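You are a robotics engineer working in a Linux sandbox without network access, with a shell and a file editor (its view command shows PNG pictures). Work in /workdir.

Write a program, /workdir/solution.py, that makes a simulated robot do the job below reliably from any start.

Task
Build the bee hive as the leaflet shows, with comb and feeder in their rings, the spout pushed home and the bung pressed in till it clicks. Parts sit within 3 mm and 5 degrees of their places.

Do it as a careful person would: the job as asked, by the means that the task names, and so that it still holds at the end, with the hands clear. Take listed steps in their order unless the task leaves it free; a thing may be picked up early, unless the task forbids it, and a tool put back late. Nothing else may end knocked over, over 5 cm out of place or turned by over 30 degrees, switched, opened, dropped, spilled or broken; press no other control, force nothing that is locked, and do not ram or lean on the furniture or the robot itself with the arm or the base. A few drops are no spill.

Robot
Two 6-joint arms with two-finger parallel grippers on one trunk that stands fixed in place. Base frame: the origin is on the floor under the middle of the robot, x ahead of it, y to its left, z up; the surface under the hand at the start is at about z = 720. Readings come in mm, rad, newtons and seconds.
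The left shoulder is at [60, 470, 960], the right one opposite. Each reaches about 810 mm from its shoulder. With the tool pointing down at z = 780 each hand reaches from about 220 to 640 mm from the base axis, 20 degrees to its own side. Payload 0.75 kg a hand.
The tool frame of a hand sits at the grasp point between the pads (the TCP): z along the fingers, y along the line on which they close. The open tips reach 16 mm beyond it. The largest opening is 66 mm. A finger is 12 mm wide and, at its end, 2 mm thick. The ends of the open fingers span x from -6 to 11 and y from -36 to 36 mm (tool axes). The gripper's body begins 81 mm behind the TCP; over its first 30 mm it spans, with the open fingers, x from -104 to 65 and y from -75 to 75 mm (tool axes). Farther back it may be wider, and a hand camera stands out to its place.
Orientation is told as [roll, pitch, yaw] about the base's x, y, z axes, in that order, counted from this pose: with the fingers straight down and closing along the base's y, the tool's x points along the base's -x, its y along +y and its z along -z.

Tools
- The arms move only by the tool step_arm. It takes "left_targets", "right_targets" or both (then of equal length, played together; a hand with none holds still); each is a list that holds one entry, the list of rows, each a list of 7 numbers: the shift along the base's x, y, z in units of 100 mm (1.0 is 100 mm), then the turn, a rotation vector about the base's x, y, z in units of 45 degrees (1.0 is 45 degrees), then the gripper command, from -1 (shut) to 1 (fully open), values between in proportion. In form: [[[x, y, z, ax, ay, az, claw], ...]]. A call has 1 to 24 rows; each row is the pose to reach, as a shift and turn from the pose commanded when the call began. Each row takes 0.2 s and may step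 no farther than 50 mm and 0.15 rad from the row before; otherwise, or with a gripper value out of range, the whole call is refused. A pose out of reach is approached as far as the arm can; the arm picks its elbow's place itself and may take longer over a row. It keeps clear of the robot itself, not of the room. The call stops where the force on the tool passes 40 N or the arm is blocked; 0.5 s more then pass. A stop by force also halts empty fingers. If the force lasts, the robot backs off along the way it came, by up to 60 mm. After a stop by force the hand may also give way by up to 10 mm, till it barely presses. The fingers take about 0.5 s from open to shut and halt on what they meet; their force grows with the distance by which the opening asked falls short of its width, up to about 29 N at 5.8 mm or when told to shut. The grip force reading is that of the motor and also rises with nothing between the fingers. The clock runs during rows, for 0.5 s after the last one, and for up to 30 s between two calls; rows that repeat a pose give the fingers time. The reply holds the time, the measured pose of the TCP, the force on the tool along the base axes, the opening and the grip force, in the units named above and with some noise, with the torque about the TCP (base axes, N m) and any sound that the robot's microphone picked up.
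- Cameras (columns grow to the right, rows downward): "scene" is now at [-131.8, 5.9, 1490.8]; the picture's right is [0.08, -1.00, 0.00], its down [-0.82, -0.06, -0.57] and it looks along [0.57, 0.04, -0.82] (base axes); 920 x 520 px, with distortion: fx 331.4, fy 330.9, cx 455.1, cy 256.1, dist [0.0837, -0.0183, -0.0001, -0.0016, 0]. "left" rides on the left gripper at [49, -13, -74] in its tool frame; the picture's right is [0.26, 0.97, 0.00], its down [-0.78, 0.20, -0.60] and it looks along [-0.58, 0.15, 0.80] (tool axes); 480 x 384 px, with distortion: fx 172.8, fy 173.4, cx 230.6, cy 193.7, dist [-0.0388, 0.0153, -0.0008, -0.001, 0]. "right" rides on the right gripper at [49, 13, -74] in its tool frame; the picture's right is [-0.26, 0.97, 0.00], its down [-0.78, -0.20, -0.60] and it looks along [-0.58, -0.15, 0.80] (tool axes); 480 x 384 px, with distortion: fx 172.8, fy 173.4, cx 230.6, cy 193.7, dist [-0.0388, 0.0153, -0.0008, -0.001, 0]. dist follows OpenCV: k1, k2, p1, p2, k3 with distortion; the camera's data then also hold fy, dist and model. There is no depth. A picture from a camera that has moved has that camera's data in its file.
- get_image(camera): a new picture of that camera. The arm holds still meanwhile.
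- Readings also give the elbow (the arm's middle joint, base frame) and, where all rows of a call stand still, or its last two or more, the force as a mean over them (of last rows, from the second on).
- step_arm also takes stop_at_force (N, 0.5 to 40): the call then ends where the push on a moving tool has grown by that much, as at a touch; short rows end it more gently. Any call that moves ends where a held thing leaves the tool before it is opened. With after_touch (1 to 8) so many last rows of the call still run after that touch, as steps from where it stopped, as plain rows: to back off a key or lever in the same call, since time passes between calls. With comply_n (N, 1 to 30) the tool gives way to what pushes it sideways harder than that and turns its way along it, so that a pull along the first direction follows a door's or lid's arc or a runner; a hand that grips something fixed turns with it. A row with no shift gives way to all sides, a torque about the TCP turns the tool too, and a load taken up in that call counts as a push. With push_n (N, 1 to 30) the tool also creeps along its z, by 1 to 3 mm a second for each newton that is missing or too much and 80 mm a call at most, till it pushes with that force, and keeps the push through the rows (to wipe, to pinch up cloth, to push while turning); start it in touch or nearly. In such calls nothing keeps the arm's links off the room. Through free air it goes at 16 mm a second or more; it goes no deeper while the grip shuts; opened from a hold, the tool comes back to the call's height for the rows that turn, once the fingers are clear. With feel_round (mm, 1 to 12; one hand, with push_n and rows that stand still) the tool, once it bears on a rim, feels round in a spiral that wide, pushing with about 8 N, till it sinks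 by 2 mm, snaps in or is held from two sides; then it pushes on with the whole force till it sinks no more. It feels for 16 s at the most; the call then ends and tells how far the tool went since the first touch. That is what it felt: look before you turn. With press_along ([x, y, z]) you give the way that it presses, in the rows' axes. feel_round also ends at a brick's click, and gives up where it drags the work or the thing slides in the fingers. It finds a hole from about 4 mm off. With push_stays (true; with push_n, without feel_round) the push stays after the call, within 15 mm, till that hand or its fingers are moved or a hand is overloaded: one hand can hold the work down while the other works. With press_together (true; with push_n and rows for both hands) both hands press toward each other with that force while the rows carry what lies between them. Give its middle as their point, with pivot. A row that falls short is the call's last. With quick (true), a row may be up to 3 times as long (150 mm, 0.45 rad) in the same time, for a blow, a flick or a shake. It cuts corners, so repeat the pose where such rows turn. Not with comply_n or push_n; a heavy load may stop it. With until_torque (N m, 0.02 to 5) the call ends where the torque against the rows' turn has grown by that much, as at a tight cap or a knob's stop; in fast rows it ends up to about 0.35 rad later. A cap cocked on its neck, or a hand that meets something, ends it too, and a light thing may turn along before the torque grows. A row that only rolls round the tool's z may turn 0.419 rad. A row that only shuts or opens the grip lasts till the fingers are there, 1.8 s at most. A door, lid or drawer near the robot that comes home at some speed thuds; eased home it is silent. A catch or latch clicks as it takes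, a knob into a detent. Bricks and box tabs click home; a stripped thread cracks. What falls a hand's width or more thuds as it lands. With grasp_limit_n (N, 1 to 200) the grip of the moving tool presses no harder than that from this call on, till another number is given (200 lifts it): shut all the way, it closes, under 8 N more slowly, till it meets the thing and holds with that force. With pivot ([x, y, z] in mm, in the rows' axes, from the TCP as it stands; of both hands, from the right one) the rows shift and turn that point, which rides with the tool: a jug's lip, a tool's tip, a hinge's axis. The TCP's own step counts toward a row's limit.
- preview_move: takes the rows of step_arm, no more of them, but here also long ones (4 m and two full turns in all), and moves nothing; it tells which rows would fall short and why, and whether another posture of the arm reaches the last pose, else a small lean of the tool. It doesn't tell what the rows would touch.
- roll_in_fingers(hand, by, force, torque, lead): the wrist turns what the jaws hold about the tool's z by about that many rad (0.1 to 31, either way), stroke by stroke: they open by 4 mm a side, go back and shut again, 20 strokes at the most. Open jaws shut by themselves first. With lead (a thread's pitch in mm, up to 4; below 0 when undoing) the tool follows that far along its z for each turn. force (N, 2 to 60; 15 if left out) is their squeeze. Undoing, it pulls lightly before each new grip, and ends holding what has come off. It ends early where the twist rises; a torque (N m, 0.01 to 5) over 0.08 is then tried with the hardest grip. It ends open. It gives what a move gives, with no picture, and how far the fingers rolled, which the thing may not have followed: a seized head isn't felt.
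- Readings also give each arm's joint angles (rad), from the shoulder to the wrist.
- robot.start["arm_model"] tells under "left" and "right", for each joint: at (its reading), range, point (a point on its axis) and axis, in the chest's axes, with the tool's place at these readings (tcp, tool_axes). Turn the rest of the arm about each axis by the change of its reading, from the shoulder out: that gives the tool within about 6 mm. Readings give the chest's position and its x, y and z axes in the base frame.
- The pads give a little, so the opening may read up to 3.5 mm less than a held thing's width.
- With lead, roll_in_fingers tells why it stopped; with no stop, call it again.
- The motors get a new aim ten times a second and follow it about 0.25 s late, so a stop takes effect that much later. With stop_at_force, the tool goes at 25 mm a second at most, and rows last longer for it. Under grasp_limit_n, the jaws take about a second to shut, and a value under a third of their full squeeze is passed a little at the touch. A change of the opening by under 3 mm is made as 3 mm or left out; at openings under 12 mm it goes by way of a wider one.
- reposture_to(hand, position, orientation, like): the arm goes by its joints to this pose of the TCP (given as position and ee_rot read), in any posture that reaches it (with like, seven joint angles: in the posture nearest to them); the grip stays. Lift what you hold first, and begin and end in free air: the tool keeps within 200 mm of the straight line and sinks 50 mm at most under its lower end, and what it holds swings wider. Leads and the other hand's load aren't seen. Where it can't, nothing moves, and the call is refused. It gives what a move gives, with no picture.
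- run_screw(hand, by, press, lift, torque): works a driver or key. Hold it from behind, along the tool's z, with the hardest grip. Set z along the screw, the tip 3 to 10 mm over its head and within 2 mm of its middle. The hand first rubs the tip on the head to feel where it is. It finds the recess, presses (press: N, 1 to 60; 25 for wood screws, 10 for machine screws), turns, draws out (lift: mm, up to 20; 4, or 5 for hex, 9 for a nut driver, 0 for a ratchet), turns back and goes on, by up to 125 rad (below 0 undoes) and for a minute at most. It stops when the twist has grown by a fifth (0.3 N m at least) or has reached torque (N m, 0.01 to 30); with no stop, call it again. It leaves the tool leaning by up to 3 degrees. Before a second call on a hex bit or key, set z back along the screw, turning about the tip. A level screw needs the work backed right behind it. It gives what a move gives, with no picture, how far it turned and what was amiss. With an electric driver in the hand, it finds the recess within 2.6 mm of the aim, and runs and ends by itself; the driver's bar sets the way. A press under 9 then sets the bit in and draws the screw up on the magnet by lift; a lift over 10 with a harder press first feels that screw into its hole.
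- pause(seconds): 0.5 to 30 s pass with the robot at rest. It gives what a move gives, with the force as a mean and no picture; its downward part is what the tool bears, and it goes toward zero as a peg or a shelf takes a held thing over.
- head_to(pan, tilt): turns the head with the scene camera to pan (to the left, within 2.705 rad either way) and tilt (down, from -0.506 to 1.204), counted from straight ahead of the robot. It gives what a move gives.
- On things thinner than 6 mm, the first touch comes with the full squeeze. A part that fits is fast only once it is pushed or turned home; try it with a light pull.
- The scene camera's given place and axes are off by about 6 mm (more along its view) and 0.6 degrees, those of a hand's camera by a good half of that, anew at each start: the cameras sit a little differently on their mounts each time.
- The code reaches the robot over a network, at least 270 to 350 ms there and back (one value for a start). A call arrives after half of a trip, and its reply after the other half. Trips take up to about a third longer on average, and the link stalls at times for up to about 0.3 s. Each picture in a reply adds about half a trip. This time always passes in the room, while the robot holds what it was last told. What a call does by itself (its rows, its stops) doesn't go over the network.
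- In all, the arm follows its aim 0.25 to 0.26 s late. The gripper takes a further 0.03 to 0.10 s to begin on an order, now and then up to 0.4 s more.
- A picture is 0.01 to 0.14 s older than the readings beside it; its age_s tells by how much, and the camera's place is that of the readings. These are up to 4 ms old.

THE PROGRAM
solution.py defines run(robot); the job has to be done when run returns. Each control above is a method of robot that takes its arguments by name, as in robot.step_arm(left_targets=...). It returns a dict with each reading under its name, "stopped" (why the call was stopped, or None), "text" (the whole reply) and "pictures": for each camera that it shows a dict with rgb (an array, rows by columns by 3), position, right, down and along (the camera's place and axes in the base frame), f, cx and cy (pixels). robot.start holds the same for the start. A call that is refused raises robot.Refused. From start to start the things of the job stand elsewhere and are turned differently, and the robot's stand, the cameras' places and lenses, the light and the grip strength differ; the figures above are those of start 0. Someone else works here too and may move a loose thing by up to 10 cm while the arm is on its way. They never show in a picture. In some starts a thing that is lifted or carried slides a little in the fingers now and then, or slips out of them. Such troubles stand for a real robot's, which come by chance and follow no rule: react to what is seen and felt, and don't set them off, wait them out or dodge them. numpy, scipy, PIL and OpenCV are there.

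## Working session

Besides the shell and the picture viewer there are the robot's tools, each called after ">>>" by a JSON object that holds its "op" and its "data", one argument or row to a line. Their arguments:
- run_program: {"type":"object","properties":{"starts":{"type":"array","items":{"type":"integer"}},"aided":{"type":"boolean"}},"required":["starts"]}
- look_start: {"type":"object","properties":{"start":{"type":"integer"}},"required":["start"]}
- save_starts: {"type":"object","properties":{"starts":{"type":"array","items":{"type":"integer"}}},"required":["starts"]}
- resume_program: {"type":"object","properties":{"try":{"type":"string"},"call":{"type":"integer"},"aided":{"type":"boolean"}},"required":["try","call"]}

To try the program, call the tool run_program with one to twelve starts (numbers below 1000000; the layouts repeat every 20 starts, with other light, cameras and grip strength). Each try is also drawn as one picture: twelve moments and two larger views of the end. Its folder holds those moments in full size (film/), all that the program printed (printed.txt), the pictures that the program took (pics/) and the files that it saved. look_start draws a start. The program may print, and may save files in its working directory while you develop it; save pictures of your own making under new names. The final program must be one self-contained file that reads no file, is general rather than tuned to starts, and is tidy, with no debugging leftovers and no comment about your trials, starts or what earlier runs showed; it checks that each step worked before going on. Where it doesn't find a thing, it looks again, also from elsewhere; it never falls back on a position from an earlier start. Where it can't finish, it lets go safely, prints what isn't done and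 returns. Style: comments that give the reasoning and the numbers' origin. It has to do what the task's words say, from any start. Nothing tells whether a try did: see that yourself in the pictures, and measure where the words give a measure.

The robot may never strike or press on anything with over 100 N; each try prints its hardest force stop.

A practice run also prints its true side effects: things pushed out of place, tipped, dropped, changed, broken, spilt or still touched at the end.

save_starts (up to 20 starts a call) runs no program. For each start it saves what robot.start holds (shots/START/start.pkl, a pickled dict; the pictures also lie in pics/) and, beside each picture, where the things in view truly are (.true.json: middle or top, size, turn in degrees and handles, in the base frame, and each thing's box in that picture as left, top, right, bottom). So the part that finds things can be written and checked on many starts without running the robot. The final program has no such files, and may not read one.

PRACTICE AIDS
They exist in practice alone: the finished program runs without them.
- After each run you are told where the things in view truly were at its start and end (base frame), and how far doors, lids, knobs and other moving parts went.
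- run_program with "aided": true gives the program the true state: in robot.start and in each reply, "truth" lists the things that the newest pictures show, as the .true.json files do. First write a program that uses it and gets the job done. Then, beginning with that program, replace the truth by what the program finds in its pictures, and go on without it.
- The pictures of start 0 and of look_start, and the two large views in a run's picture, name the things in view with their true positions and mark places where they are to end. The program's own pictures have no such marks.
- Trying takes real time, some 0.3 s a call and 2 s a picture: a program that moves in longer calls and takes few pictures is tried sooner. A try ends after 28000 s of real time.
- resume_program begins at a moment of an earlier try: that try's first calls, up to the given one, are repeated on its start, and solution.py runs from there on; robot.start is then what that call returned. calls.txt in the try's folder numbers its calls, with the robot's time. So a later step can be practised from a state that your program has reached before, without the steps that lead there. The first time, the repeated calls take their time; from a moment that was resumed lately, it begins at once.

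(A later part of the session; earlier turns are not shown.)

View /workdir/runs/059_start436/film.png

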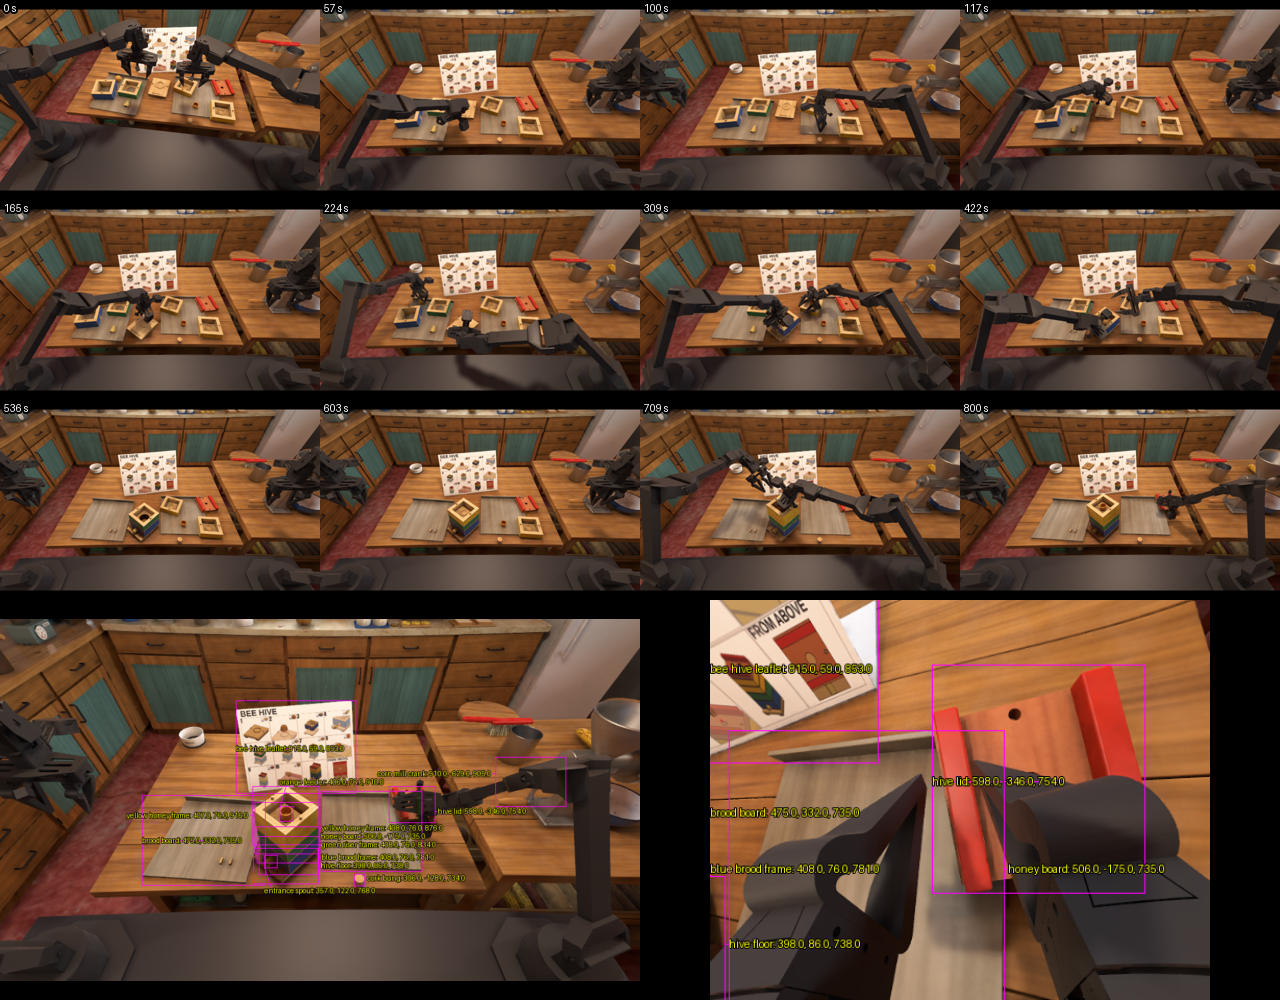

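```bash
cd /workdir; ls; ls dev | head -100; wc -l src/*.py; cat src/f_rig.py
```

```text
dev
pics
runs
shots
solution.py
src
src_022
src_024
src_025
src_026
src_027
src_028
src_029
src_030
src_031
src_032
src_033
src_034
src_035
src_036
src_037
src_038
src_039
src_040
src_041
start0
all.py
bot.py
built.py
c1.py
c2.py
c2.sh
cal007.pkl
cov.py
cov2.py
d1.py
d10.py
d2.py
d3.py
d4.py
d5.py
d6.py
d7.py
d8.py
d9.py
drops.py
e1.py
e1_005_start3.pkl
e1_005_start7.pkl
e2.py
e3.py
ed.py
f1.py
f2.py
f3.py
f4.py
feat.pkl
final_040.py
final_046.py
fits_0.pkl
fits_1.pkl
fs.py
g1.pkl
g1.py
g2.pkl
g2.py
g3.py
g4.py
g5.py
g6.py
g7.py
h1.py
h2.py
h3.py
h4.py
i1
i2
k1.py
k10.py
k11.py
k12.py
k13.py
k14.py
k15.py
k16.py
k17.py
k18.py
k19.py
k2.py
k20.py
k21.py
k22.py
k22_0.txt
k23.py
k24.py
k25.py
k26.py
k27.py
k28.py
k29.py
k3.py
k30.py
k30.txt
k30b.txt
k31.py
k32.py
k33.py
k34.py
k35.py
k36.py
k37.py
k38.py
k39.pkl
k39.py
k4.py
k40.py
k41.py
k42.py
k43.py
k44.py
k45.py
k46.py
k46_0.pkl
k46_1.pkl
k47.py
k48.py
   171 src/a_geom.py
   257 src/b_shapes.py
   206 src/c_vision.py
    92 src/d_arm.py
   375 src/e_world.py
   402 src/f_rig.py
  1118 src/g_job.py
  2621 total
# ---------------------------------------------------------------- moving

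# N mm per rad: a joint's load, from the force reading, over its lag behind the command.
STIFFNESS = np.array([120, 190, 190, 90, 90, 60]) * 1e3
# N, from the parts' volumes; the small ones are too light to matter.
WEIGHT = {'blue frame': 3.3, 'green frame': 2.8, 'first yellow frame': 2.6,
          'second yellow frame': 2.6, 'lid': 2.2, 'comb': 0.4}
ROOM = 15.0     # mm kept between a travelling hand and everything else
CLEAR = 13.5    # mm by which the fingers open to let go: 3.5 for the pads' give and 5 a side
PARK = {side: shift(280, SHOULDER[side][1], 1080) @ DOWN for side in SIDES}


def other_side(side):
    return SIDES[side == 'left']


def raised(side, T, rise):
    """The pose lifted, and drawn in as far as keeps the wrist within 585 mm."""
    T = shift(0, 0, rise) @ T
    wrist = T[:3, 3] - T[:3, 2] * WRIST_TO_TCP - SHOULDER[side]
    excess = norm(wrist[:2]) - np.sqrt(max(585 ** 2 - wrist[2] ** 2, 0))
    return shift(*-unit(wrist[:2]) * np.clip(excess, 0, rise), 0) @ T


def distance_apart(A, B):
    """mm between two poses, a rad counting as the 300 mm of a row's limits."""
    x = twist(inv(A) @ B)
    return max(norm(x[:3]), 300 * norm(x[3:]))


def straight(side, A, B, step):
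    """Postures along the straight line from A (left out) to B; None if one is out of reach.

    A joint halts at its stop, so that the tool may tilt off the line.
    """
    n = int(np.ceil(distance_apart(A, B) / step + 1e-6))
    path = [inverse(side, between(A, B, k / n)) for k in range(1, n + 1)]
    return None if any(q is None for q in path) else [np.clip(q, *JOINT_RANGE) for q in path]


def sweep(side, qa, qb, step):
    """Postures from qa (left out) to qb, evenly in the joints, at most step apart."""
    poses = [forward(side, q) for q in np.linspace(qa, qb, 7)]
    longest = 6.2 * max(map(distance_apart, poses, poses[1:]))
    n = int(np.ceil(max(longest, 250 * np.abs(qb - qa).max()) / step + 1e-6))
    return list(np.linspace(qa, qb, n + 1)[1:])


def stroked(side, q, point, stroke):
    """The posture with the wrist turned so that a point of the tool makes a level stroke.

    The wrist has little play, unlike the big joints. A stroke is (x, y, turn about z),
    the turn counted by its way at a frame's pegs, some 50 mm from the middle.
    """
    J = jacobian(side, q, apply(forward(side, q), point))[[0, 1, 5], 3:] * [[1], [1], [50]]
    return q + np.r_[0, 0, 0, np.linalg.pinv(J, 0.05) @ stroke]


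def spiral(reach):
    """Strokes that wind outward in two rounds and back in a third, with a slight twisting."""
    k = np.arange(1, 25)
    size = reach * np.interp(k, (0, 15, 19, 24), (0.25, 1, 1, 0))
    return size[:, None] * np.c_[np.cos(k * np.pi / 4), np.sin(k * np.pi / 4), 0.3 * np.sin(1.9 * k)]


class Rig:
    """The robot together with the estimate. Poses and postures here are true ones."""

    def __init__(self, robot):
        self.robot, self.world = robot, World()
        self.asked = dict.fromkeys(SIDES, FULL_OPENING)
        self.aim, self.trim, self.mount, self.clicked = {}, {}, {}, False
        self.casts = {}         # each camera's colour cast in its first picture, which shows the whole table
        self.shunned = []       # the arms' postures at the setbacks of the present step
        self.barred = []        # pairs of a side and a posture to which this step has found no way
        self.span = dict.fromkeys(SIDES, 0)     # the opening at which each hand last shut on something
        self.take(robot.start)
        self.take_aim()
        for side in SIDES:
            told = Picture(side, robot.start['pictures'][side]).told
            self.mount[side] = inv(forward(side, self.world.q[side])) @ told
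            self.world.put(f'{side} camera', side, self.mount[side], spread(3, 0.3))

    def take_aim(self):
        """At the start and after a stop, the robot commands what keeps the arms where they are.

        aim is the commanded posture, trim the part of the lag that slack() misses.
        """
        for side, q in self.world.q.items():
            self.aim[side], self.trim[side] = q + self.slack(side, q)[0], np.zeros(6)

    def take(self, reply):
        """Takes in a reply. Its tool poses are finer than its joint angles."""
        self.reply = reply
        self.clicked |= any(sound in str(reply.get('heard')) for sound in ('snap', 'click'))
        for side in SIDES:
            roll, pitch, yaw = reply[f'{side}_ee_rot']
            T = pose(rot(Z * yaw) @ rot(Y * pitch) @ rot(X * roll), reply[f'{side}_position'])
            q, coarse = inverse(side, T @ DOWN), np.delete(reply[f'{side}_joint angles'], 2)
            self.world.read(side, coarse if q is None or np.abs(q - coarse).max() > 0.03 else q)
            self.world.opening[side] = reply[f'{side}_opening']

    def picture(self, camera):
        picture = Picture(camera, self.robot.get_image(camera=camera)['pictures'][camera])
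        picture.prepare(self.casts.get(camera))
        self.casts.setdefault(camera, picture.cast)
        if camera in SIDES:     # the arm may have crept since its last reading
            q = inverse(camera, picture.told @ inv(self.mount[camera]))
            if q is not None and np.abs(q - self.world.q[camera]).max() < 0.05:
                self.world.read(camera, q)
        return picture

    def held(self, side):
        return next((name for name, parent in self.world.parent.items()
                     if parent == side and name in SHAPES), None)

    def strain(self, side, path):
        """How awkward the worst posture is; inf near a joint's stop, the stretched arm or wrist."""
        if any(q is None for q in path) or any(
                hand == side and np.abs(path - q).max(1).min() < 0.15 for hand, q in self.barred):
            return np.inf
        q = np.array(path) - self.world.error(side)
        margin = np.minimum(q - JOINT_RANGE[0], JOINT_RANGE[1] - q).min(1)
        _, _, elbow, twirl, bend, roll = q.T
        if margin.min() < 0.06 or elbow.min() < 0.62 or bend.min() < 0.25:
            return np.inf
        excess = np.maximum([2 * (0.95 - elbow), 0.6 - bend, bend - 1.8, 10 * (0.16 - margin)], 0).sum(0)
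        return (excess + 0.15 * twirl ** 2 + 0.04 * roll ** 2).max()

    def distaste(self, side, path):
        """A cost for postures in which a setback came, so that the next attempt differs."""
        return sum(q is not None and np.abs(q - postures[side]).max() < 0.4
                   for postures in self.shunned for q in path)

    # -- clearance

    def obstacles(self, side, leave_out=(), more=()):
        """All that this hand and its load must keep off. The furniture is boxed in generously, by the table."""
        (_, right), (back, left) = self.world.area()
        room = [box(-500, 1500, -1500, 1500, 0, TABLE_Z),
                box(-500, 185, -1500, 1500, 0, 833),                # the robot's platform
                box(back + 10, 1500, -1500, 1500, 0, 1000),         # the leaflet
                box(250, 1500, right - 35, -1500, 0, 900),          # the next table, with a mill's crank
                box(250, 1500, right - 130, -1500, 0, 1400),        # the mill
                box(250, 1500, left + 250, 1500, 0, 1100)]          # the counter
        room += [post(*shoulder[:2], 110, 0, 1010) for shoulder in SHOULDER.values()]
        groups = self.world.groups((side, self.held(side), *leave_out))
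        return Solids(groups + [(np.eye(4), room)] + list(more))

    def clearance(self, side, path, obstacles, opening=None, load=None):
        """The least room along a path; load holds further points in the tool's frame."""
        points, extra = hand_points(self.world.opening[side] if opening is None else opening)
        least = np.inf
        for q in path:
            joints, _, T = links(side, q)
            forearm = np.linspace(joints[2], joints[3], 7)
            least = min(least, (obstacles.distance(apply(T, points)) - extra).min(),
                        obstacles.distance(forearm, 120).min() - 45)
            if load is not None:
                least = min(least, obstacles.distance(apply(T, load)).min())
            if least < 0:
                break
        return least

    def load(self, side):
        name = self.held(side)
        return apply(self.world.local[name], SHAPES[name].skin) if name else None

    # -- commands

    def slack(self, side, q):
        """Sag and play of the joints, in rad.

        At rest the command minus the reading is the sag plus or minus the play, by
        the way the joint last moved. Both grow with the weight that a joint bears.
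        The figures are a fit to that difference over the arm's reach.
        """
        points, _, T = links(side, q)
        out = (norm(points[3, :2] - SHOULDER[side][:2]) / 550) ** 2
        sag = np.array([0, -5 - 15 * out, -12 - 4 * out, 0, 3, 0]) * 1e-3
        play = np.array([5.5, 4 + 11 * out, 7, 2.3, 1.5, 3.3]) * 1e-3
        name = self.held(side)
        if name in WEIGHT:
            centre = apply(T @ self.world.local[name], SHAPES[name].centre)
            bend = WEIGHT[name] * jacobian(side, q, centre)[2] / STIFFNESS
            return sag + bend, play + 0.3 * np.abs(bend)
        return sag, play

    def command(self, side, commands, hold=0, **options):
        """Plays commanded postures as rows. A stop or a slip ends it with a Setback.

        Rows of 44 mm keep within the 50 that a row may step. An opening that shrinks
        by more than the pads' give of 3.5 mm means that the part has slipped.
        """
        rows = []
        for q in np.clip(commands, JOINT_RANGE[0] + 0.02, JOINT_RANGE[1] - 0.02):
            rows += sweep(side, rows[-1] if rows else self.aim[side], q, 44)
        rows += rows[-1:] * hold
        claw = 2 * self.asked[side] / FULL_OPENING - 1
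        while rows:
            chunk, rows, A = rows[:24], rows[24:], forward(side, self.aim[side])
            poses = [forward(side, q) for q in chunk]
            targets = [np.r_[(T[:3, 3] - A[:3, 3]) / 100,
                             rotvec(T[:3, :3] @ A[:3, :3].T) / (45 * DEG), claw].tolist() for T in poses]
            openings = dict(self.world.opening)
            self.take(self.robot.step_arm(**{f'{side}_targets': [targets]}, **options))
            self.aim[side] = chunk[-1]
            if self.reply['stopped'] or 'out of reach' in self.reply['text']:
                self.take_aim()
                raise Setback(f'the {side} arm {self.reply["stopped"] or "fell short"}')
            for hand in SIDES:
                if self.held(hand) and self.world.opening[hand] < openings[hand] - 3.5:
                    raise Setback(f'the {self.held(hand)} slips from the fingers')

    def drive(self, side, path, free=True, hold=0):
        """Follows postures, one a row, each joint's command leading by its sag and play.

        Where nothing can hold the hand back (free), the lag that remains mends the trim.
        Rows count from the robot's own command, so a lag after long moves also mends the aim.
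        """
        start = q = self.world.q[side]
        sag, play = self.slack(side, q)
        way = np.clip((self.aim[side] - q - sag - self.trim[side]) / play, -1, 1)
        commands = []
        for target in path - self.world.error(side):
            moves = np.abs(target - q) > 4e-4
            way = np.where(moves, np.sign(target - q), way)
            if not commands:    # all joints take up their play first, to set off together
                commands.append(q + sag + self.trim[side] + way * play)
            self.trim[side] *= np.exp(-np.abs(target - q).max())
            q = np.where(moves, target, q)
            sag, play = self.slack(side, q)
            commands.append(q + sag + self.trim[side] + way * play)
        self.command(side, commands, hold)
        if distance_apart(forward(side, q), forward(side, self.world.q[side])) > 25:
            raise Setback(f'the {side} arm is held back')
        if free:
            lag = (q - self.world.q[side]) * (q != start)
            self.trim[side] += 0.4 * lag
            self.aim[side] = self.aim[side] - 0.2 * lag * (len(path) > 6)

    def press(self, side, T, force, way=-Z, reach=0):
        """Presses with the tips, by leading the joints till their springs give that force.

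        Under load the hand drifts aside, so 2 N a mm steer it back in line with the pose T.
        Strokes of the wrist then free what has wedged.
        """
        q, tips = self.world.q[side], 16 * Z
        drift = apply(self.world.pose(side), tips) - apply(T, tips)
        load = force * way - np.clip(2 * (drift - (drift @ way) * way), -5, 5)
        lead = load @ jacobian(side, q, apply(forward(side, q), tips))[:3] / STIFFNESS
        sag, play = self.slack(side, q)
        command = q + sag + lead + np.clip(lead, -play, play)
        rocking = [stroked(side, command, tips, stroke) for stroke in spiral(reach)[12:] if reach]
        self.command(side, [*np.linspace(self.aim[side], command, 4)[1:], *rocking], hold=3)

    def grip(self, side, opening, force=200):
        self.asked[side] = opening
        self.command(side, [self.aim[side]], hold=2, grasp_limit_n=force)
        self.span[side] = self.world.opening[side] * (opening == 0)

    def unclasp(self, side):
        """Opens the fingers till they press on nothing.

        A part may have slid up between their roots, where it holds them less far
        apart. So they open beyond the width at which they shut on it.
        """
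        for _ in range(4):
            self.grip(side, min(max(self.world.opening[side], self.span[side]) + CLEAR, FULL_OPENING))
            if self.reply[f'{side}_gripper_force'] < 5:
                return
        raise Setback(f'the {side} hand does not come free')

    def slide(self, side, T, step=12, free=True):
        """Moves the tool straight to T, by step mm a row."""
        path = straight(side, self.world.pose(side), T, step)
        if path is None or np.abs(np.diff([self.world.joints(side)] + path, axis=0)).max() > 1:
            raise NoWay(f'the {side} arm cannot go straight there')
        self.drive(side, path, free, hold=1)

    def lift(self, side, rise):
        self.slide(side, raised(side, self.world.pose(side), rise))

    def sink(self, side):
        """Lowers the hand straight down till it or its load is about to touch something."""
        T, obstacles, load = self.world.pose(side), self.obstacles(side), self.load(side)
        path = [self.world.joints(side)]
        for depth in range(0, 500, 4):
            q = inverse(side, shift(0, 0, -depth) @ T)
            if q is None or self.clearance(side, [q], obstacles, load=load) <= 0:
                break
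            path.append(q)
        self.drive(side, path, free=False, hold=1)

    def settle(self, side, T, point, tolerance=(0.7, 0.7, 2), axes=np.eye(3)):
        """Brings a point that rides on the tool to where it is with the tool at T.

        The tolerances hold along the given axes. Every move of the three big joints
        ends about a millimetre at random, so as few of them as possible take part,
        and the wrist does the rest at the price of a slight tilt.
        """
        scale = np.r_[tolerance, [0.6 * DEG] * 3]
        turned = np.kron(np.eye(2), axes.T) / scale[:, None]
        aim = apply(T @ inv(self.world.pose(side)), point)
        on_tool = apply(inv(T), aim)
        for _ in range(3):
            now, q = self.world.pose(side), self.world.joints(side)
            error = turned @ np.r_[aim - apply(now, on_tool), rotvec(T[:3, :3] @ now[:3, :3].T)]
            if np.abs(error).max() < 1:
                return True
            J = turned @ jacobian(side, q, apply(now, on_tool))
            options = []
            for big in itertools.product((False, True), repeat=3):
                used = np.array(big + (True,) * 3)
                step = np.zeros(6)
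                step[used] = np.linalg.lstsq(J[:, used], error, rcond=None)[0]
                options.append((norm(error - J @ step) ** 2 + 1.0 * sum(big), step))
            self.drive(side, [q + min(options, key=first)[1]], hold=1)
        return False

    def wiggle(self, side, poses, point, strokes):
        """Makes for the poses while the wrist strokes a point, one stroke to each pose."""
        on_tool, path = apply(inv(self.world.pose(side)), point), [inverse(side, T) for T in poses]
        if any(q is None for q in path):
            raise Setback(f'the {side} arm cannot go there')
        self.drive(side, [stroked(side, q, on_tool, stroke) for q, stroke in zip(path, strokes)], False, 1)

    def route(self, side, goal, ignore=()):
        """The lowest way to a posture that keeps clear: up, across and down."""
        if goal is None:
            raise NoWay(f'the {side} arm does not reach so far')
        start, load, obstacles = self.world.joints(side), self.load(side), self.obstacles(side, ignore)
        span = self.world.opening[side] if self.held(side) else self.asked[side]
        A, B = forward(side, start), forward(side, goal)
        step = 30 if self.held(side) else 42
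        ends = [self.clearance(side, [q], obstacles, span, load) for q in (start, goal)]
        if ends[1] < 2:
            raise NoWay(f'no room for the {side} hand there')
        park = inverse(side, PARK[side])
        for vias, level in itertools.product(([], [park]), (0, 30, 60, 80, 100, 125, 150, 180, 210, 245, 280)):
            rises = [max(0, min(A[2, 3], B[2, 3]) + level - T[2, 3]) for T in (A, B)]
            up, down = (straight(side, T, raised(side, T, rise), step) if rise else []
                        for T, rise in zip((A, B), rises))
            if up is None or down is None:
                continue
            up, down = [start] + up, down[::-1] + [goal]
            if max(np.abs(np.diff(leg, axis=0)).max(initial=0) for leg in (up, down)) > 0.6:
                continue
            stops = [up[-1], *vias, down[0]]
            across = [q for a, b in zip(stops, stops[1:]) for q in sweep(side, a, b, step)]
            if (self.clearance(side, across, obstacles, span, load) >= min(ROOM, max(ends) - 2, level + min(ends) - 2)
                    and all(self.clearance(side, leg, obstacles, span, load) >= min(ROOM, end - 2)
                            for leg, end in zip((up, down), ends))):
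                return up[1:] + across + down[1:]
        raise NoWay(f'no clear way for the {side} arm')

    def travel(self, side, goal, opening=None):
        if opening is not None:
            self.asked[side] = opening
        try:
            self.drive(side, self.route(side, goal), hold=1)
        except NoWay:
            if goal is not None:
                self.barred.append((side, goal))
            raise

    def park(self, side):
        """Takes an arm to its waiting place, after the other one if that bars the way."""
        if distance_apart(self.world.pose(side), PARK[side]) > 60:
            try:
                self.travel(side, inverse(side, PARK[side]))
            except NoWay:
                for hand in (other_side(side), side):
                    self.travel(hand, inverse(hand, PARK[hand]))

    def viewpoint(self, side, target, distances, azimuths, elevations, cost, more=(), room=25):
        """A free posture whose camera has the target in sight, clear of the fingers.

        The azimuths are those of the camera as seen from the target. cost(q, azimuth)
        adds the caller's wishes; more holds groups that will stand in the way.
        """
        mount = self.world.local[f'{side} camera']
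        look = mount[:3, :3] @ unit(np.array([0, -0.4, 1]))     # the picture's upper half
        options = []
        for (i, distance), azimuth, (k, elevation) in itertools.product(
                enumerate(distances), azimuths, enumerate(elevations)):
            out = (turn(Z, azimuth) @ turn(Y, -elevation))[:3, 0]
            eye = target + distance * out
            for roll in range(0, 360, 20):
                R = rot(out * roll * DEG) @ aligning(look, -out)
                q = inverse(side, pose(R, eye - R @ mount[:3, 3]))
                strain = self.strain(side, [q])
                if strain < np.inf:
                    options.append((strain + cost(q, azimuth) + 0.4 * (i + k) + self.distaste(side, [q]), q, eye))
        obstacles, between_us = self.obstacles(side, more=more), self.obstacles(side)
        for _, q, eye in sorted(options, key=first):
            if (not between_us.hide((target + 0.35 * (eye - target))[None], eye)[0]
                    and self.clearance(side, [q], obstacles, FULL_OPENING) >= room):
                return q
        return None
```

```bash
cd /workdir; sed -n 1,420p src/g_job.py
```

```text
# ---------------------------------------------------------------- the job

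# On what and where each part belongs, in the leaflet's order. The frames are 60,
# 45, 40 and 40 high, and a honey frame's bottom is 5 thick. Every part goes in
# along its own -z.
SEATS = {
    'comb': ('floor', shift(0, 0, FLOOR_H)),
    'blue frame': ('floor', shift(0, 0, FLOOR_H)),
    'spout': ('blue frame', shift(0, SPOUT_SHANK - HALF, HOLE_Z) @ turn(X, 90) @ turn(Z, 90)),
    'green frame': ('blue frame', shift(0, 0, 60)),
    'first yellow frame': ('green frame', shift(0, 0, 45)),
    'second yellow frame': ('first yellow frame', shift(0, 0, 40)),
    'feeder': ('second yellow frame', shift(0, 0, 5)),
    'lid': ('second yellow frame', shift(0, 0, 40)),
    'bung': ('lid', shift(0, 0, LID_H - BUNG_SHANK)),
}
# How far before its seat a part first meets the ring, the pegs or the hole.
GUIDE = dict.fromkeys(SEATS, PEG_H) | {'comb': 5, 'feeder': 4, 'spout': SPOUT_SHANK, 'bung': BUNG_SHANK}
# From how far before its seat it is brought straight in, clear of the comb and the walls.
BEFORE = {name: GUIDE[name] + 19 for name in SEATS} | {'blue frame': 45, 'feeder': 55}
LEANS = range(-50, 51, 10)
AROUND = range(0, 360, 20)
ATTEMPTS = 6
MOVED = 130     # mm round its last place within which a part is sought first: someone may move it by 100
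Plan = collections.namedtuple('Plan', 'cost side grasp opening goal')


def grasp(point, azimuth, lean):
    """The tool's pose with its pads at this point.

    It leans about the line on which the fingers close, so the pads stay upright.
    """
    return shift(*point) @ turn(Z, azimuth) @ turn(Y, lean) @ DOWN @ inv(PAD)


def tiptoe(point, azimuth, lean):
    """Like grasp(), with the fingertips' lowest spot at the point."""
    corner = FINGER[-1, 1] * np.clip(lean / 20, -1, 1)
    return shift(0, 0, FINGER[-1, 1] * abs(np.sin(lean * DEG)) - corner * np.sin(lean * DEG)) @ \
        grasp(point, azimuth, lean) @ shift(corner, 0, -8)


def grasps(name):
    """The ways to hold a part, in its own frame."""
    if name == 'lid':       # by a batten, the tips 2.5 mm over the plate
        return [grasp((0, y, LID_H + 10.5), azimuth, lean)
                for y in (-49.3, 49.3) for azimuth in (0, 180) for lean in LEANS]
    if name == 'floor':     # across its ring, only to drag it
        return [tiptoe((0, 0, FLOOR_H), azimuth, lean) for azimuth in AROUND for lean in LEANS[1:-1]]
    if not SHAPES[name].round:
        # By a wall; a peg fits between the pads. Leaning far, the hand moves off the next wall.
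        z = SHAPES[name].edges[:, 2].max() - PEG_H - 17
        return [turn(Z, wall) @ shift(0, -PEG_X, z) @ turn(Z, azimuth)
                @ grasp((-0.5 * (lean - np.clip(lean, -30, 30)), 0, 0), 0, lean)
                for wall in (0, 90, 180, 270) for azimuth in (0, 180) for lean in LEANS]
    # The pads' heights keep the tips off the rings and the lid, and leave the spout's shank free.
    z, upturned = {'comb': (17.5, 12), 'feeder': (19, 12), 'bung': (21.5, 15), 'spout': (37, 27)}[name]
    ways = [grasp((0, 0, z), azimuth, lean) for azimuth in AROUND for lean in LEANS]
    ways += [grasp((0, 0, upturned), azimuth, lean) @ shift(0, 0, -2.5)
             for azimuth in AROUND for lean in (-135, 135, 180)]
    if name == 'comb':      # by its top disc, should it stand deep in a frame
        ways += [tiptoe((0, 0, 24.5), azimuth, lean) for azimuth in range(0, 360, 15) for lean in (-20, 0, 20)]
    # Lying, it has its x up. Then it can also be held end to end, where room is short.
    ways += [shift(1, 0, z) @ turn(Y, 90) @ grasp(0 * Z, azimuth, lean)
             for azimuth in (0, 180) for lean in range(-50, 51, 5)]
    height, slant, offset = (10, 18, 11) if name == 'comb' else (1, 0, 7)
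    return ways + [shift(*SHAPES[name].centre) @ turn(Y, 90 + slant) @ grasp((0, aside, height), azimuth, lean)
                   for aside in (0, -offset, offset) for azimuth in (90, 270) for lean in LEANS]


def width_of(name, G):
    """What the pads span in a grasp."""
    if abs(G[2, 1]) > 0.7:
        return 2 * SHAPES[name].centre[2]
    if name == 'comb':
        return 36 if (G @ PAD)[2, 3] > 28 else 48
    return {'lid': 18, 'floor': 62, 'feeder': 33, 'bung': 27.6, 'spout': 22}.get(name, HALF - INNER)


def makeshift(name, G):
    """A cost for grasps other than the best: deep, from behind the part and by its sides."""
    off_axis = abs(G[2, 1]) > 0.7 and abs((G @ PAD)[1, 3]) > 1
    return (G[2, 2] > -0.1) + abs(G[2, 1]) + off_axis + 2.5 * (name == 'comb' and width_of(name, G) == 36)


def from_above(T):
    """Whether the tool leans by 65 degrees at most, with its pads side by side."""
    return T[2, 2] < -0.42 and abs(T[2, 1]) < 0.5


def alike(name, T):
    """The poses in which a part is as well placed as in T."""
    if name in ('blue frame', 'floor'):
        return [T]
    return [T @ turn(Z, angle) for angle in (AROUND if SHAPES[name].round else (0, 180))]


def nearest(name, T, goal):
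    """The goal turned about its axis as near to the pose T as serves equally well."""
    if SHAPES[name].round:
        return goal @ turn(Z, heading((inv(goal) @ T)[:3, 0]))
    return max(alike(name, goal), key=lambda G: G[:3, 0] @ T[:3, 0])


def miss(name, T, goal):
    """The offset along the goal's axes and the degrees by which a part misses it."""
    D = inv(nearest(name, T, goal)) @ T
    return (inv(goal) @ T)[:3, 3], norm(rotvec(D[:3, :3])) / DEG


class Job(Rig):

    def __init__(self, robot):
        super().__init__(robot)
        self.built = []
        self.inspected = set()      # loose parts seen from near by since they last moved
        self.source = {}            # where each part was last picked up
        self.handled = set()        # parts that were grasped, and not duly set down since
        self.fallen = set()         # parts that may have toppled, and were not made sure of since
        self.chocks = None          # the spout's pose in its chocks
        self.views = 0

    # -- finding the parts

    def loose(self):
        return [name for name in self.world.parts() if name not in BOARDS and not self.world.parent[name]]

    def lay_out(self, name, T, camera=None):
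        """Starts a loose part anew at T. If a camera showed it there, it shares that camera's error."""
        world = self.world
        world.put(name, camera, inv(world.pose(camera)) @ T, spread(5, 4))
        ray = np.r_[unit(inv(world.local[name])[:3, 3]), 0 * Z]
        world.attach(name, None, np.outer(ray, ray) * 50 ** 2 * bool(camera and not world.aloft(name)))
        world.slip(name, 6)
        world.stand(name)
        self.inspected.discard(name)

    def mistrust(self, name):
        """Allows that a part has been knocked about. If it is round, it may have toppled."""
        self.world.loosen(name, spread(5, 3))
        if SHAPES[name].round:
            self.fallen.add(name)

    def expect_spout(self):
        """Half hidden by its chocks, the spout hardly shows from afar. So a closer look starts at them."""
        world = self.world
        if 'spout' not in world.local and all(board in world.local for board in BOARDS):
            board = max(BOARDS, key=lambda board: world.pose(board)[1, 3])
            world.put('spout', board, CHOCKS @ IN_CHOCKS, spread(3, 3))
            world.attach('spout', None, spread(0, 0))

    def hive(self):
        """The floor and the flat parts built on it, from the top down."""
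        return [name for name in ['floor'] + self.built if not SHAPES[name].round][::-1]

    def trace_hive(self, picture):
        """Searches for the hive's top if none of its frames shows any more: a blow may have shoved it."""
        world, hive = self.world, self.hive()
        if max(world.score(picture, name, 2) for name in hive[:-1] or hive) > FOUND:
            return
        for name in filter(world.aloft, self.loose()):
            world.forget(name)
        T = world.pose(hive[0])
        found = world.scan(picture, hive[0], np.eye(4), T[2, 3], [(T[:3, 3], 130)], world.parts())
        if found and found[0][0] > 1.5 * FOUND:
            U = found[0][1]
            U = U @ turn(Z, 90 * round(heading((inv(U) @ T)[:3, 0]) / 90))      # from above it is square
            world.local['floor'] = U @ inv(T) @ world.local['floor']
            world.slip('floor', 6)

    def head_view(self):
        for side in SIDES:
            self.park(side)
        return self.picture('scene')

    def overview(self):
        """Parks the arms and brings the layout up to date from the scene camera."""
        world, picture = self.world, self.head_view()
        if 'scene camera' not in world.local:
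            world.put('scene camera', None, picture.told, spread(6, 0.6))
        if self.built:
            self.trace_hive(picture)
        new = []
        for name in SHAPES:
            if world.parent.get(name) or (name == 'floor' and self.built) or name in self.fallen:
                continue
            if name == 'spout' and name not in self.source:
                self.expect_spout()
                continue
            score = 0
            if name in world.local:
                sight, T = world.sight(picture, name), world.relative('scene camera', name)[0]
                score = sight.match(T, 2)[0]
                if score > 2 * FOUND or sight.edges(T)[1] < 0.6 or name in BOARDS or world.aloft(name):
                    continue
            found = world.search(picture, name)
            if found and found[0][0] > max(FOUND, 1.5 * score):
                self.lay_out(name, found[0][1], 'scene camera')
                new.append(name)
        for name in sorted(new, key=lambda name: name not in BOARDS):
            world.stand(name)       # only now is it known on what
            world.track(picture, name)

    def look_for(self, picture, name, circles=()):
        """Searches a picture for a loose part and keeps the find that fits best; tells whether one did.

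        Even untouched, a round part may have toppled and a flat one may lean over a
        board's edge. Such a pose has to fit a little better than the usual one.
        """
        world, shape, before, handled = self.world, SHAPES[name], self.world.__dict__, name in self.handled
        finds = [(0.75 * FOUND, before, False)]

        def try_out(found, more=()):
            poses = [T for score, T in found[:4] if score > FOUND] + list(more)
            for T, lean in itertools.product(poses, [0, 10] if handled or not shape.round else [0]):
                world.__dict__ = copy.deepcopy(before)
                self.lay_out(name, T, f'{picture.camera} camera')
                world.loosen(name, spread((0, 0, lean), (lean, lean, 0)))
                # Seen from above, a frame fits another frame's top just as well as its own.
                if world.track(picture, name, True) and (shape.round or not world.clashes(name, world.pose(name))):
                    toppled = world.rest(name) is not shape.rests[0] or (not shape.round and T[2, 2] < 0.9)
                    unlikely = lean > 0 or (toppled and not handled)
                    finds.append((world.score(picture, name) - 0.05 * unlikely, world.__dict__, toppled))
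            world.__dict__ = before

        half_in = []
        if handled and name in ('spout', 'bung') and SEATS[name][0] in self.built:
            seat = world.pose(SEATS[name][0]) @ SEATS[name][1]
            half_in.append(seat @ shift(0, 0, GUIDE[name] / 2))
            if name == 'bung':      # it may also lean in its hole, with its head on the lid
                half_in += [seat @ shift(0, 0, 22) @ turn(Z, angle) @ turn(X, 30) @ shift(0, 0, -14)
                            for angle in AROUND[::2]]
        # From the head a small part spans a dozen pixels, and any strip of wood looks like a lying one.
        try_out(world.search(picture, name, circles, shape.round and picture.camera in SIDES, handled), half_in)
        if handled and name in SEATS and not shape.round and max(finds, key=first)[0] < 2 * FOUND:
            try_out(world.search_on_edge(picture, name, circles))
        _, world.__dict__, toppled = max(finds, key=first)
        if toppled:
            self.fallen.add(name)
        return world.__dict__ is not before

    def spot(self, picture, name, untwin=False):
        """Finds a loose part in a hand's picture, also if it has been moved."""
        world = self.world
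        if name != 'floor' and world.aloft(name):
            self.see_hive(picture, (1, 5))
        return ((name not in self.fallen and world.track(picture, name, untwin))
                or self.look_for(picture, name, [(world.pose(name)[:3, 3], MOVED)]))

    def inspect(self, name, side):
        """Looks at a part from near by; tells whether it is there.

        The blue frame is seen from its front or back. A fallen part may rest in any
        way, which a chance pattern can mimic, so two views have to agree on it. Wood
        grain scores up to twice FOUND as a small part; one in poor light has to wait for two setbacks.
        """
        world, shape, best = self.world, SHAPES[name], 0
        needed = FOUND * (2 if shape.round and len(self.shunned) < 2 else 1.25)
        for count in range(4):
            T = world.pose(name)
            centre, azimuths, elevations = apply(T, shape.centre), range(0, 360, 30), (60, 75, 45)
            if name == 'blue frame':
                azimuths = [heading(T[:3, 0]) + a + b for a in (-90, 90) for b in (-35, 0, 35)]
                elevations = (50, 40)
            # Rolling the wrist from view to view sets its errors apart from the camera's.
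            self.views += 1
            roll, twirl = (0, 1.3, -1.3)[self.views % 3], (0.5, -0.5)[self.views % 2]
            last = heading(world.pose(f'{side} camera')[:3, 3] - centre)

            def cost(q, azimuth):
                return (0.4 * abs(q[5] - roll) + 0.5 * abs(q[3] - twirl)
                        + 2 * (name in self.fallen and abs(wrap(azimuth - last)) < 50))

            q = self.viewpoint(side, centre, np.array([130, 165, 210]) + shape.radius, azimuths, elevations,
                               cost, room=25 + 3 * np.sqrt(world.doubt(None, side)[:3, :3].trace() / 3))
            if q is None:
                return False
            self.travel(side, q, FULL_OPENING)
            picture = self.picture(side)
            if not self.spot(picture, name, untwin=True):
                return False
            D = inv(T) @ world.pose(name)
            change = norm(apply(D, shape.centre) - shape.centre)
            agreed, best = change < 40, max(best * (change < 15), world.score(picture, name))
            if name in self.fallen:
                agreed = count and change < 8 and D[2, 2] > 0.94 and best > needed
            if agreed and (name != 'blue frame' or abs(D[0, 0]) > 0.8):
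                self.inspected.add(name)
                self.fallen.discard(name)
                return True
        return False

    def nearer_side(self, name):
        middle = np.mean(self.world.area(), 0)[1]
        return 'left' if self.world.pose(name)[1, 3] > middle else 'right'

    def inspect_anyhow(self, name):
        side = self.nearer_side(name)
        for side in (side, other_side(side)):
            self.park(other_side(side))
            if self.inspect(name, side):
                return True
        return False

    def wide_views(self):
        """Pictures of the whole table: from the head, then from each hand at two places."""
        yield self.head_view()
        low, high = self.world.area()
        for side, share in zip(np.repeat(SIDES, 2), (0.85, 0.6, 0.15, 0.4)):
            self.park(other_side(side))
            target = np.r_[low + (0.5, share) * (high - low), TABLE_Z]
            q = self.viewpoint(side, target, (330, 400), AROUND, (75, 60), lambda *_: 0)
            if q is not None:
                self.travel(side, q, FULL_OPENING)
                yield self.picture(side)

    def make_sure_of(self, name):
        """Sees a part from near by. If it isn't where it seemed, searches round that place, then the table."""
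        world = self.world
        near = [(world.pose(name)[:3, 3], MOVED)] if name in world.local else []
        if name in self.inspected or (near and self.inspect_anyhow(name)):
            return
        world.forget(name)
        self.mistrust(name)

        def found_in(picture, circles=()):
            if self.look_for(picture, name, circles) and self.inspect_anyhow(name):
                return True
            world.forget(name)
            return False

        if not (near and found_in(self.head_view(), near)) and not any(map(found_in, self.wide_views())):
            raise Setback(f'the {name} is nowhere to be seen')

    def survey(self):
        """Finds all parts. Seeing each from near by also calibrates the arms."""
        for name in BOARDS:
            if name not in self.world.local and not any(self.look_for(view, name) for view in self.wide_views()):
                raise Setback(f'the {name} is not to be seen')
        for side in SIDES:
            for name in self.loose():
                if name == 'floor' or (self.nearer_side(name) == side and name not in self.inspected):
                    self.inspect(name, side)
            self.park(side)
        for name in ('floor', *SEATS):
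            self.make_sure_of(name)
        self.chocks = self.world.pose('spout')
        self.inspected.discard('blue frame')    # its entrance is best told with calibrated arms

    def see_hive(self, picture, slides=(0,)):
        """Fits the hive's top parts that show well; tells whether any did."""
        world = self.world
        shown = [name for name in self.hive()[:3] if len(world.sight(picture, name).edges(
            world.relative(f'{picture.camera} camera', name)[0])[0]) > 20]
        return world.follow(picture, shown, 'floor', slides)

    def find_hive(self, side):
        """Measures the hive anew with a hand that has a clear view. A touch may have shoved it."""
        if not self.see_hive(self.picture(side), (1, 5, 15, 30)):
            raise Setback('the hive is not where it was')

    def see(self, side, name):
        """Fits the hive and a part on it or on its way there; tells whether the part showed."""
        picture = self.picture(side)
        self.see_hive(picture)
        return self.world.follow(picture, [name], name, (0, 4, 8))

    # -- taking hold

    def plan(self, name, ways, goals=(), before=0 * Z, ignore=(), here=None, sides=SIDES, width=None):
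        """The hand and grasp that serve best where the part is, at one of the goals and before it, or None.

        The fingers open 20 mm beyond the width, or 12 at the goal and in a tight
        spot. A width of 0 keeps them shut.
        """
        here, options = self.world.pose(name) if here is None else here, []
        for side, (index, G) in itertools.product(sides, enumerate(ways)):
            if not from_above(here @ G):
                continue
            take = [inverse(side, here @ G @ shift(0, 0, -back)) for back in (0, 25, 55)]
            cost = self.strain(side, take) + 1.5 * (1 + (here @ G)[2, 2]) + makeshift(name, G)
            for goal in goals or [here]:
                if cost < np.inf and from_above(goal @ G):
                    give = [inverse(side, T @ G) for T in (goal, shift(*before) @ goal)]
                    total = cost + self.strain(side, give) + self.distaste(side, [take[0], give[0]])
                    options += [(total + 2.5 * (slack < 20), side, index, slack, take, give, goal)
                                for slack in ((20, 12) if width is None else (20,))]
        obstacles = {side: self.obstacles(side, [name, *ignore, *sides]) for side in sides}
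        itself, good, room_here = Solids([(here, SHAPES[name].solids)]), [], {}
        least = 2.5 if len(self.shunned) < 2 else 0.5       # after two setbacks a graze is worth the risk
        for cost, side, index, slack, take, give, goal in sorted(options, key=first):
            if cost == np.inf or (good and cost > min(good, key=first).cost):
                break
            span = width_of(name, ways[index]) if width is None else width
            opening = min(span + slack, FULL_OPENING) if span else 0
            if (side, index, slack) not in room_here:
                room_here[side, index, slack] = min(self.clearance(side, take, obstacles[side], opening),
                                                    self.clearance(side, take[:1], itself, opening) + 4)
            room = room_here[side, index, slack]
            if room > least:
                room = min(room, self.clearance(side, give, obstacles[side], min(span + 12, opening)))
            if room > least:
                good.append(Plan(cost + 0.1 * max(0, 9 - room), side, ways[index], opening, goal))
        return min(good, key=first, default=None)

    def access(self, name, ways, **options):
        """The hand and grasp for working on a part where it is."""
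        plan = self.plan(name, ways, **options)
        if not plan:
            raise Setback(f'no way to get at the {name}')
        return plan.side, plan.grasp

    def reach(self, side, name, G, opening, near=24, tolerance=1.5):
        """Brings the hand to so near before the grasp G, looking at the part last thing."""
        world = self.world
        self.park(other_side(side))
        self.travel(side, inverse(side, world.pose(name) @ G @ shift(0, 0, -55)), opening)
        planned, seen = world.pose(name) @ G, True
        if world.parent[name]:
            self.find_hive(side)
```

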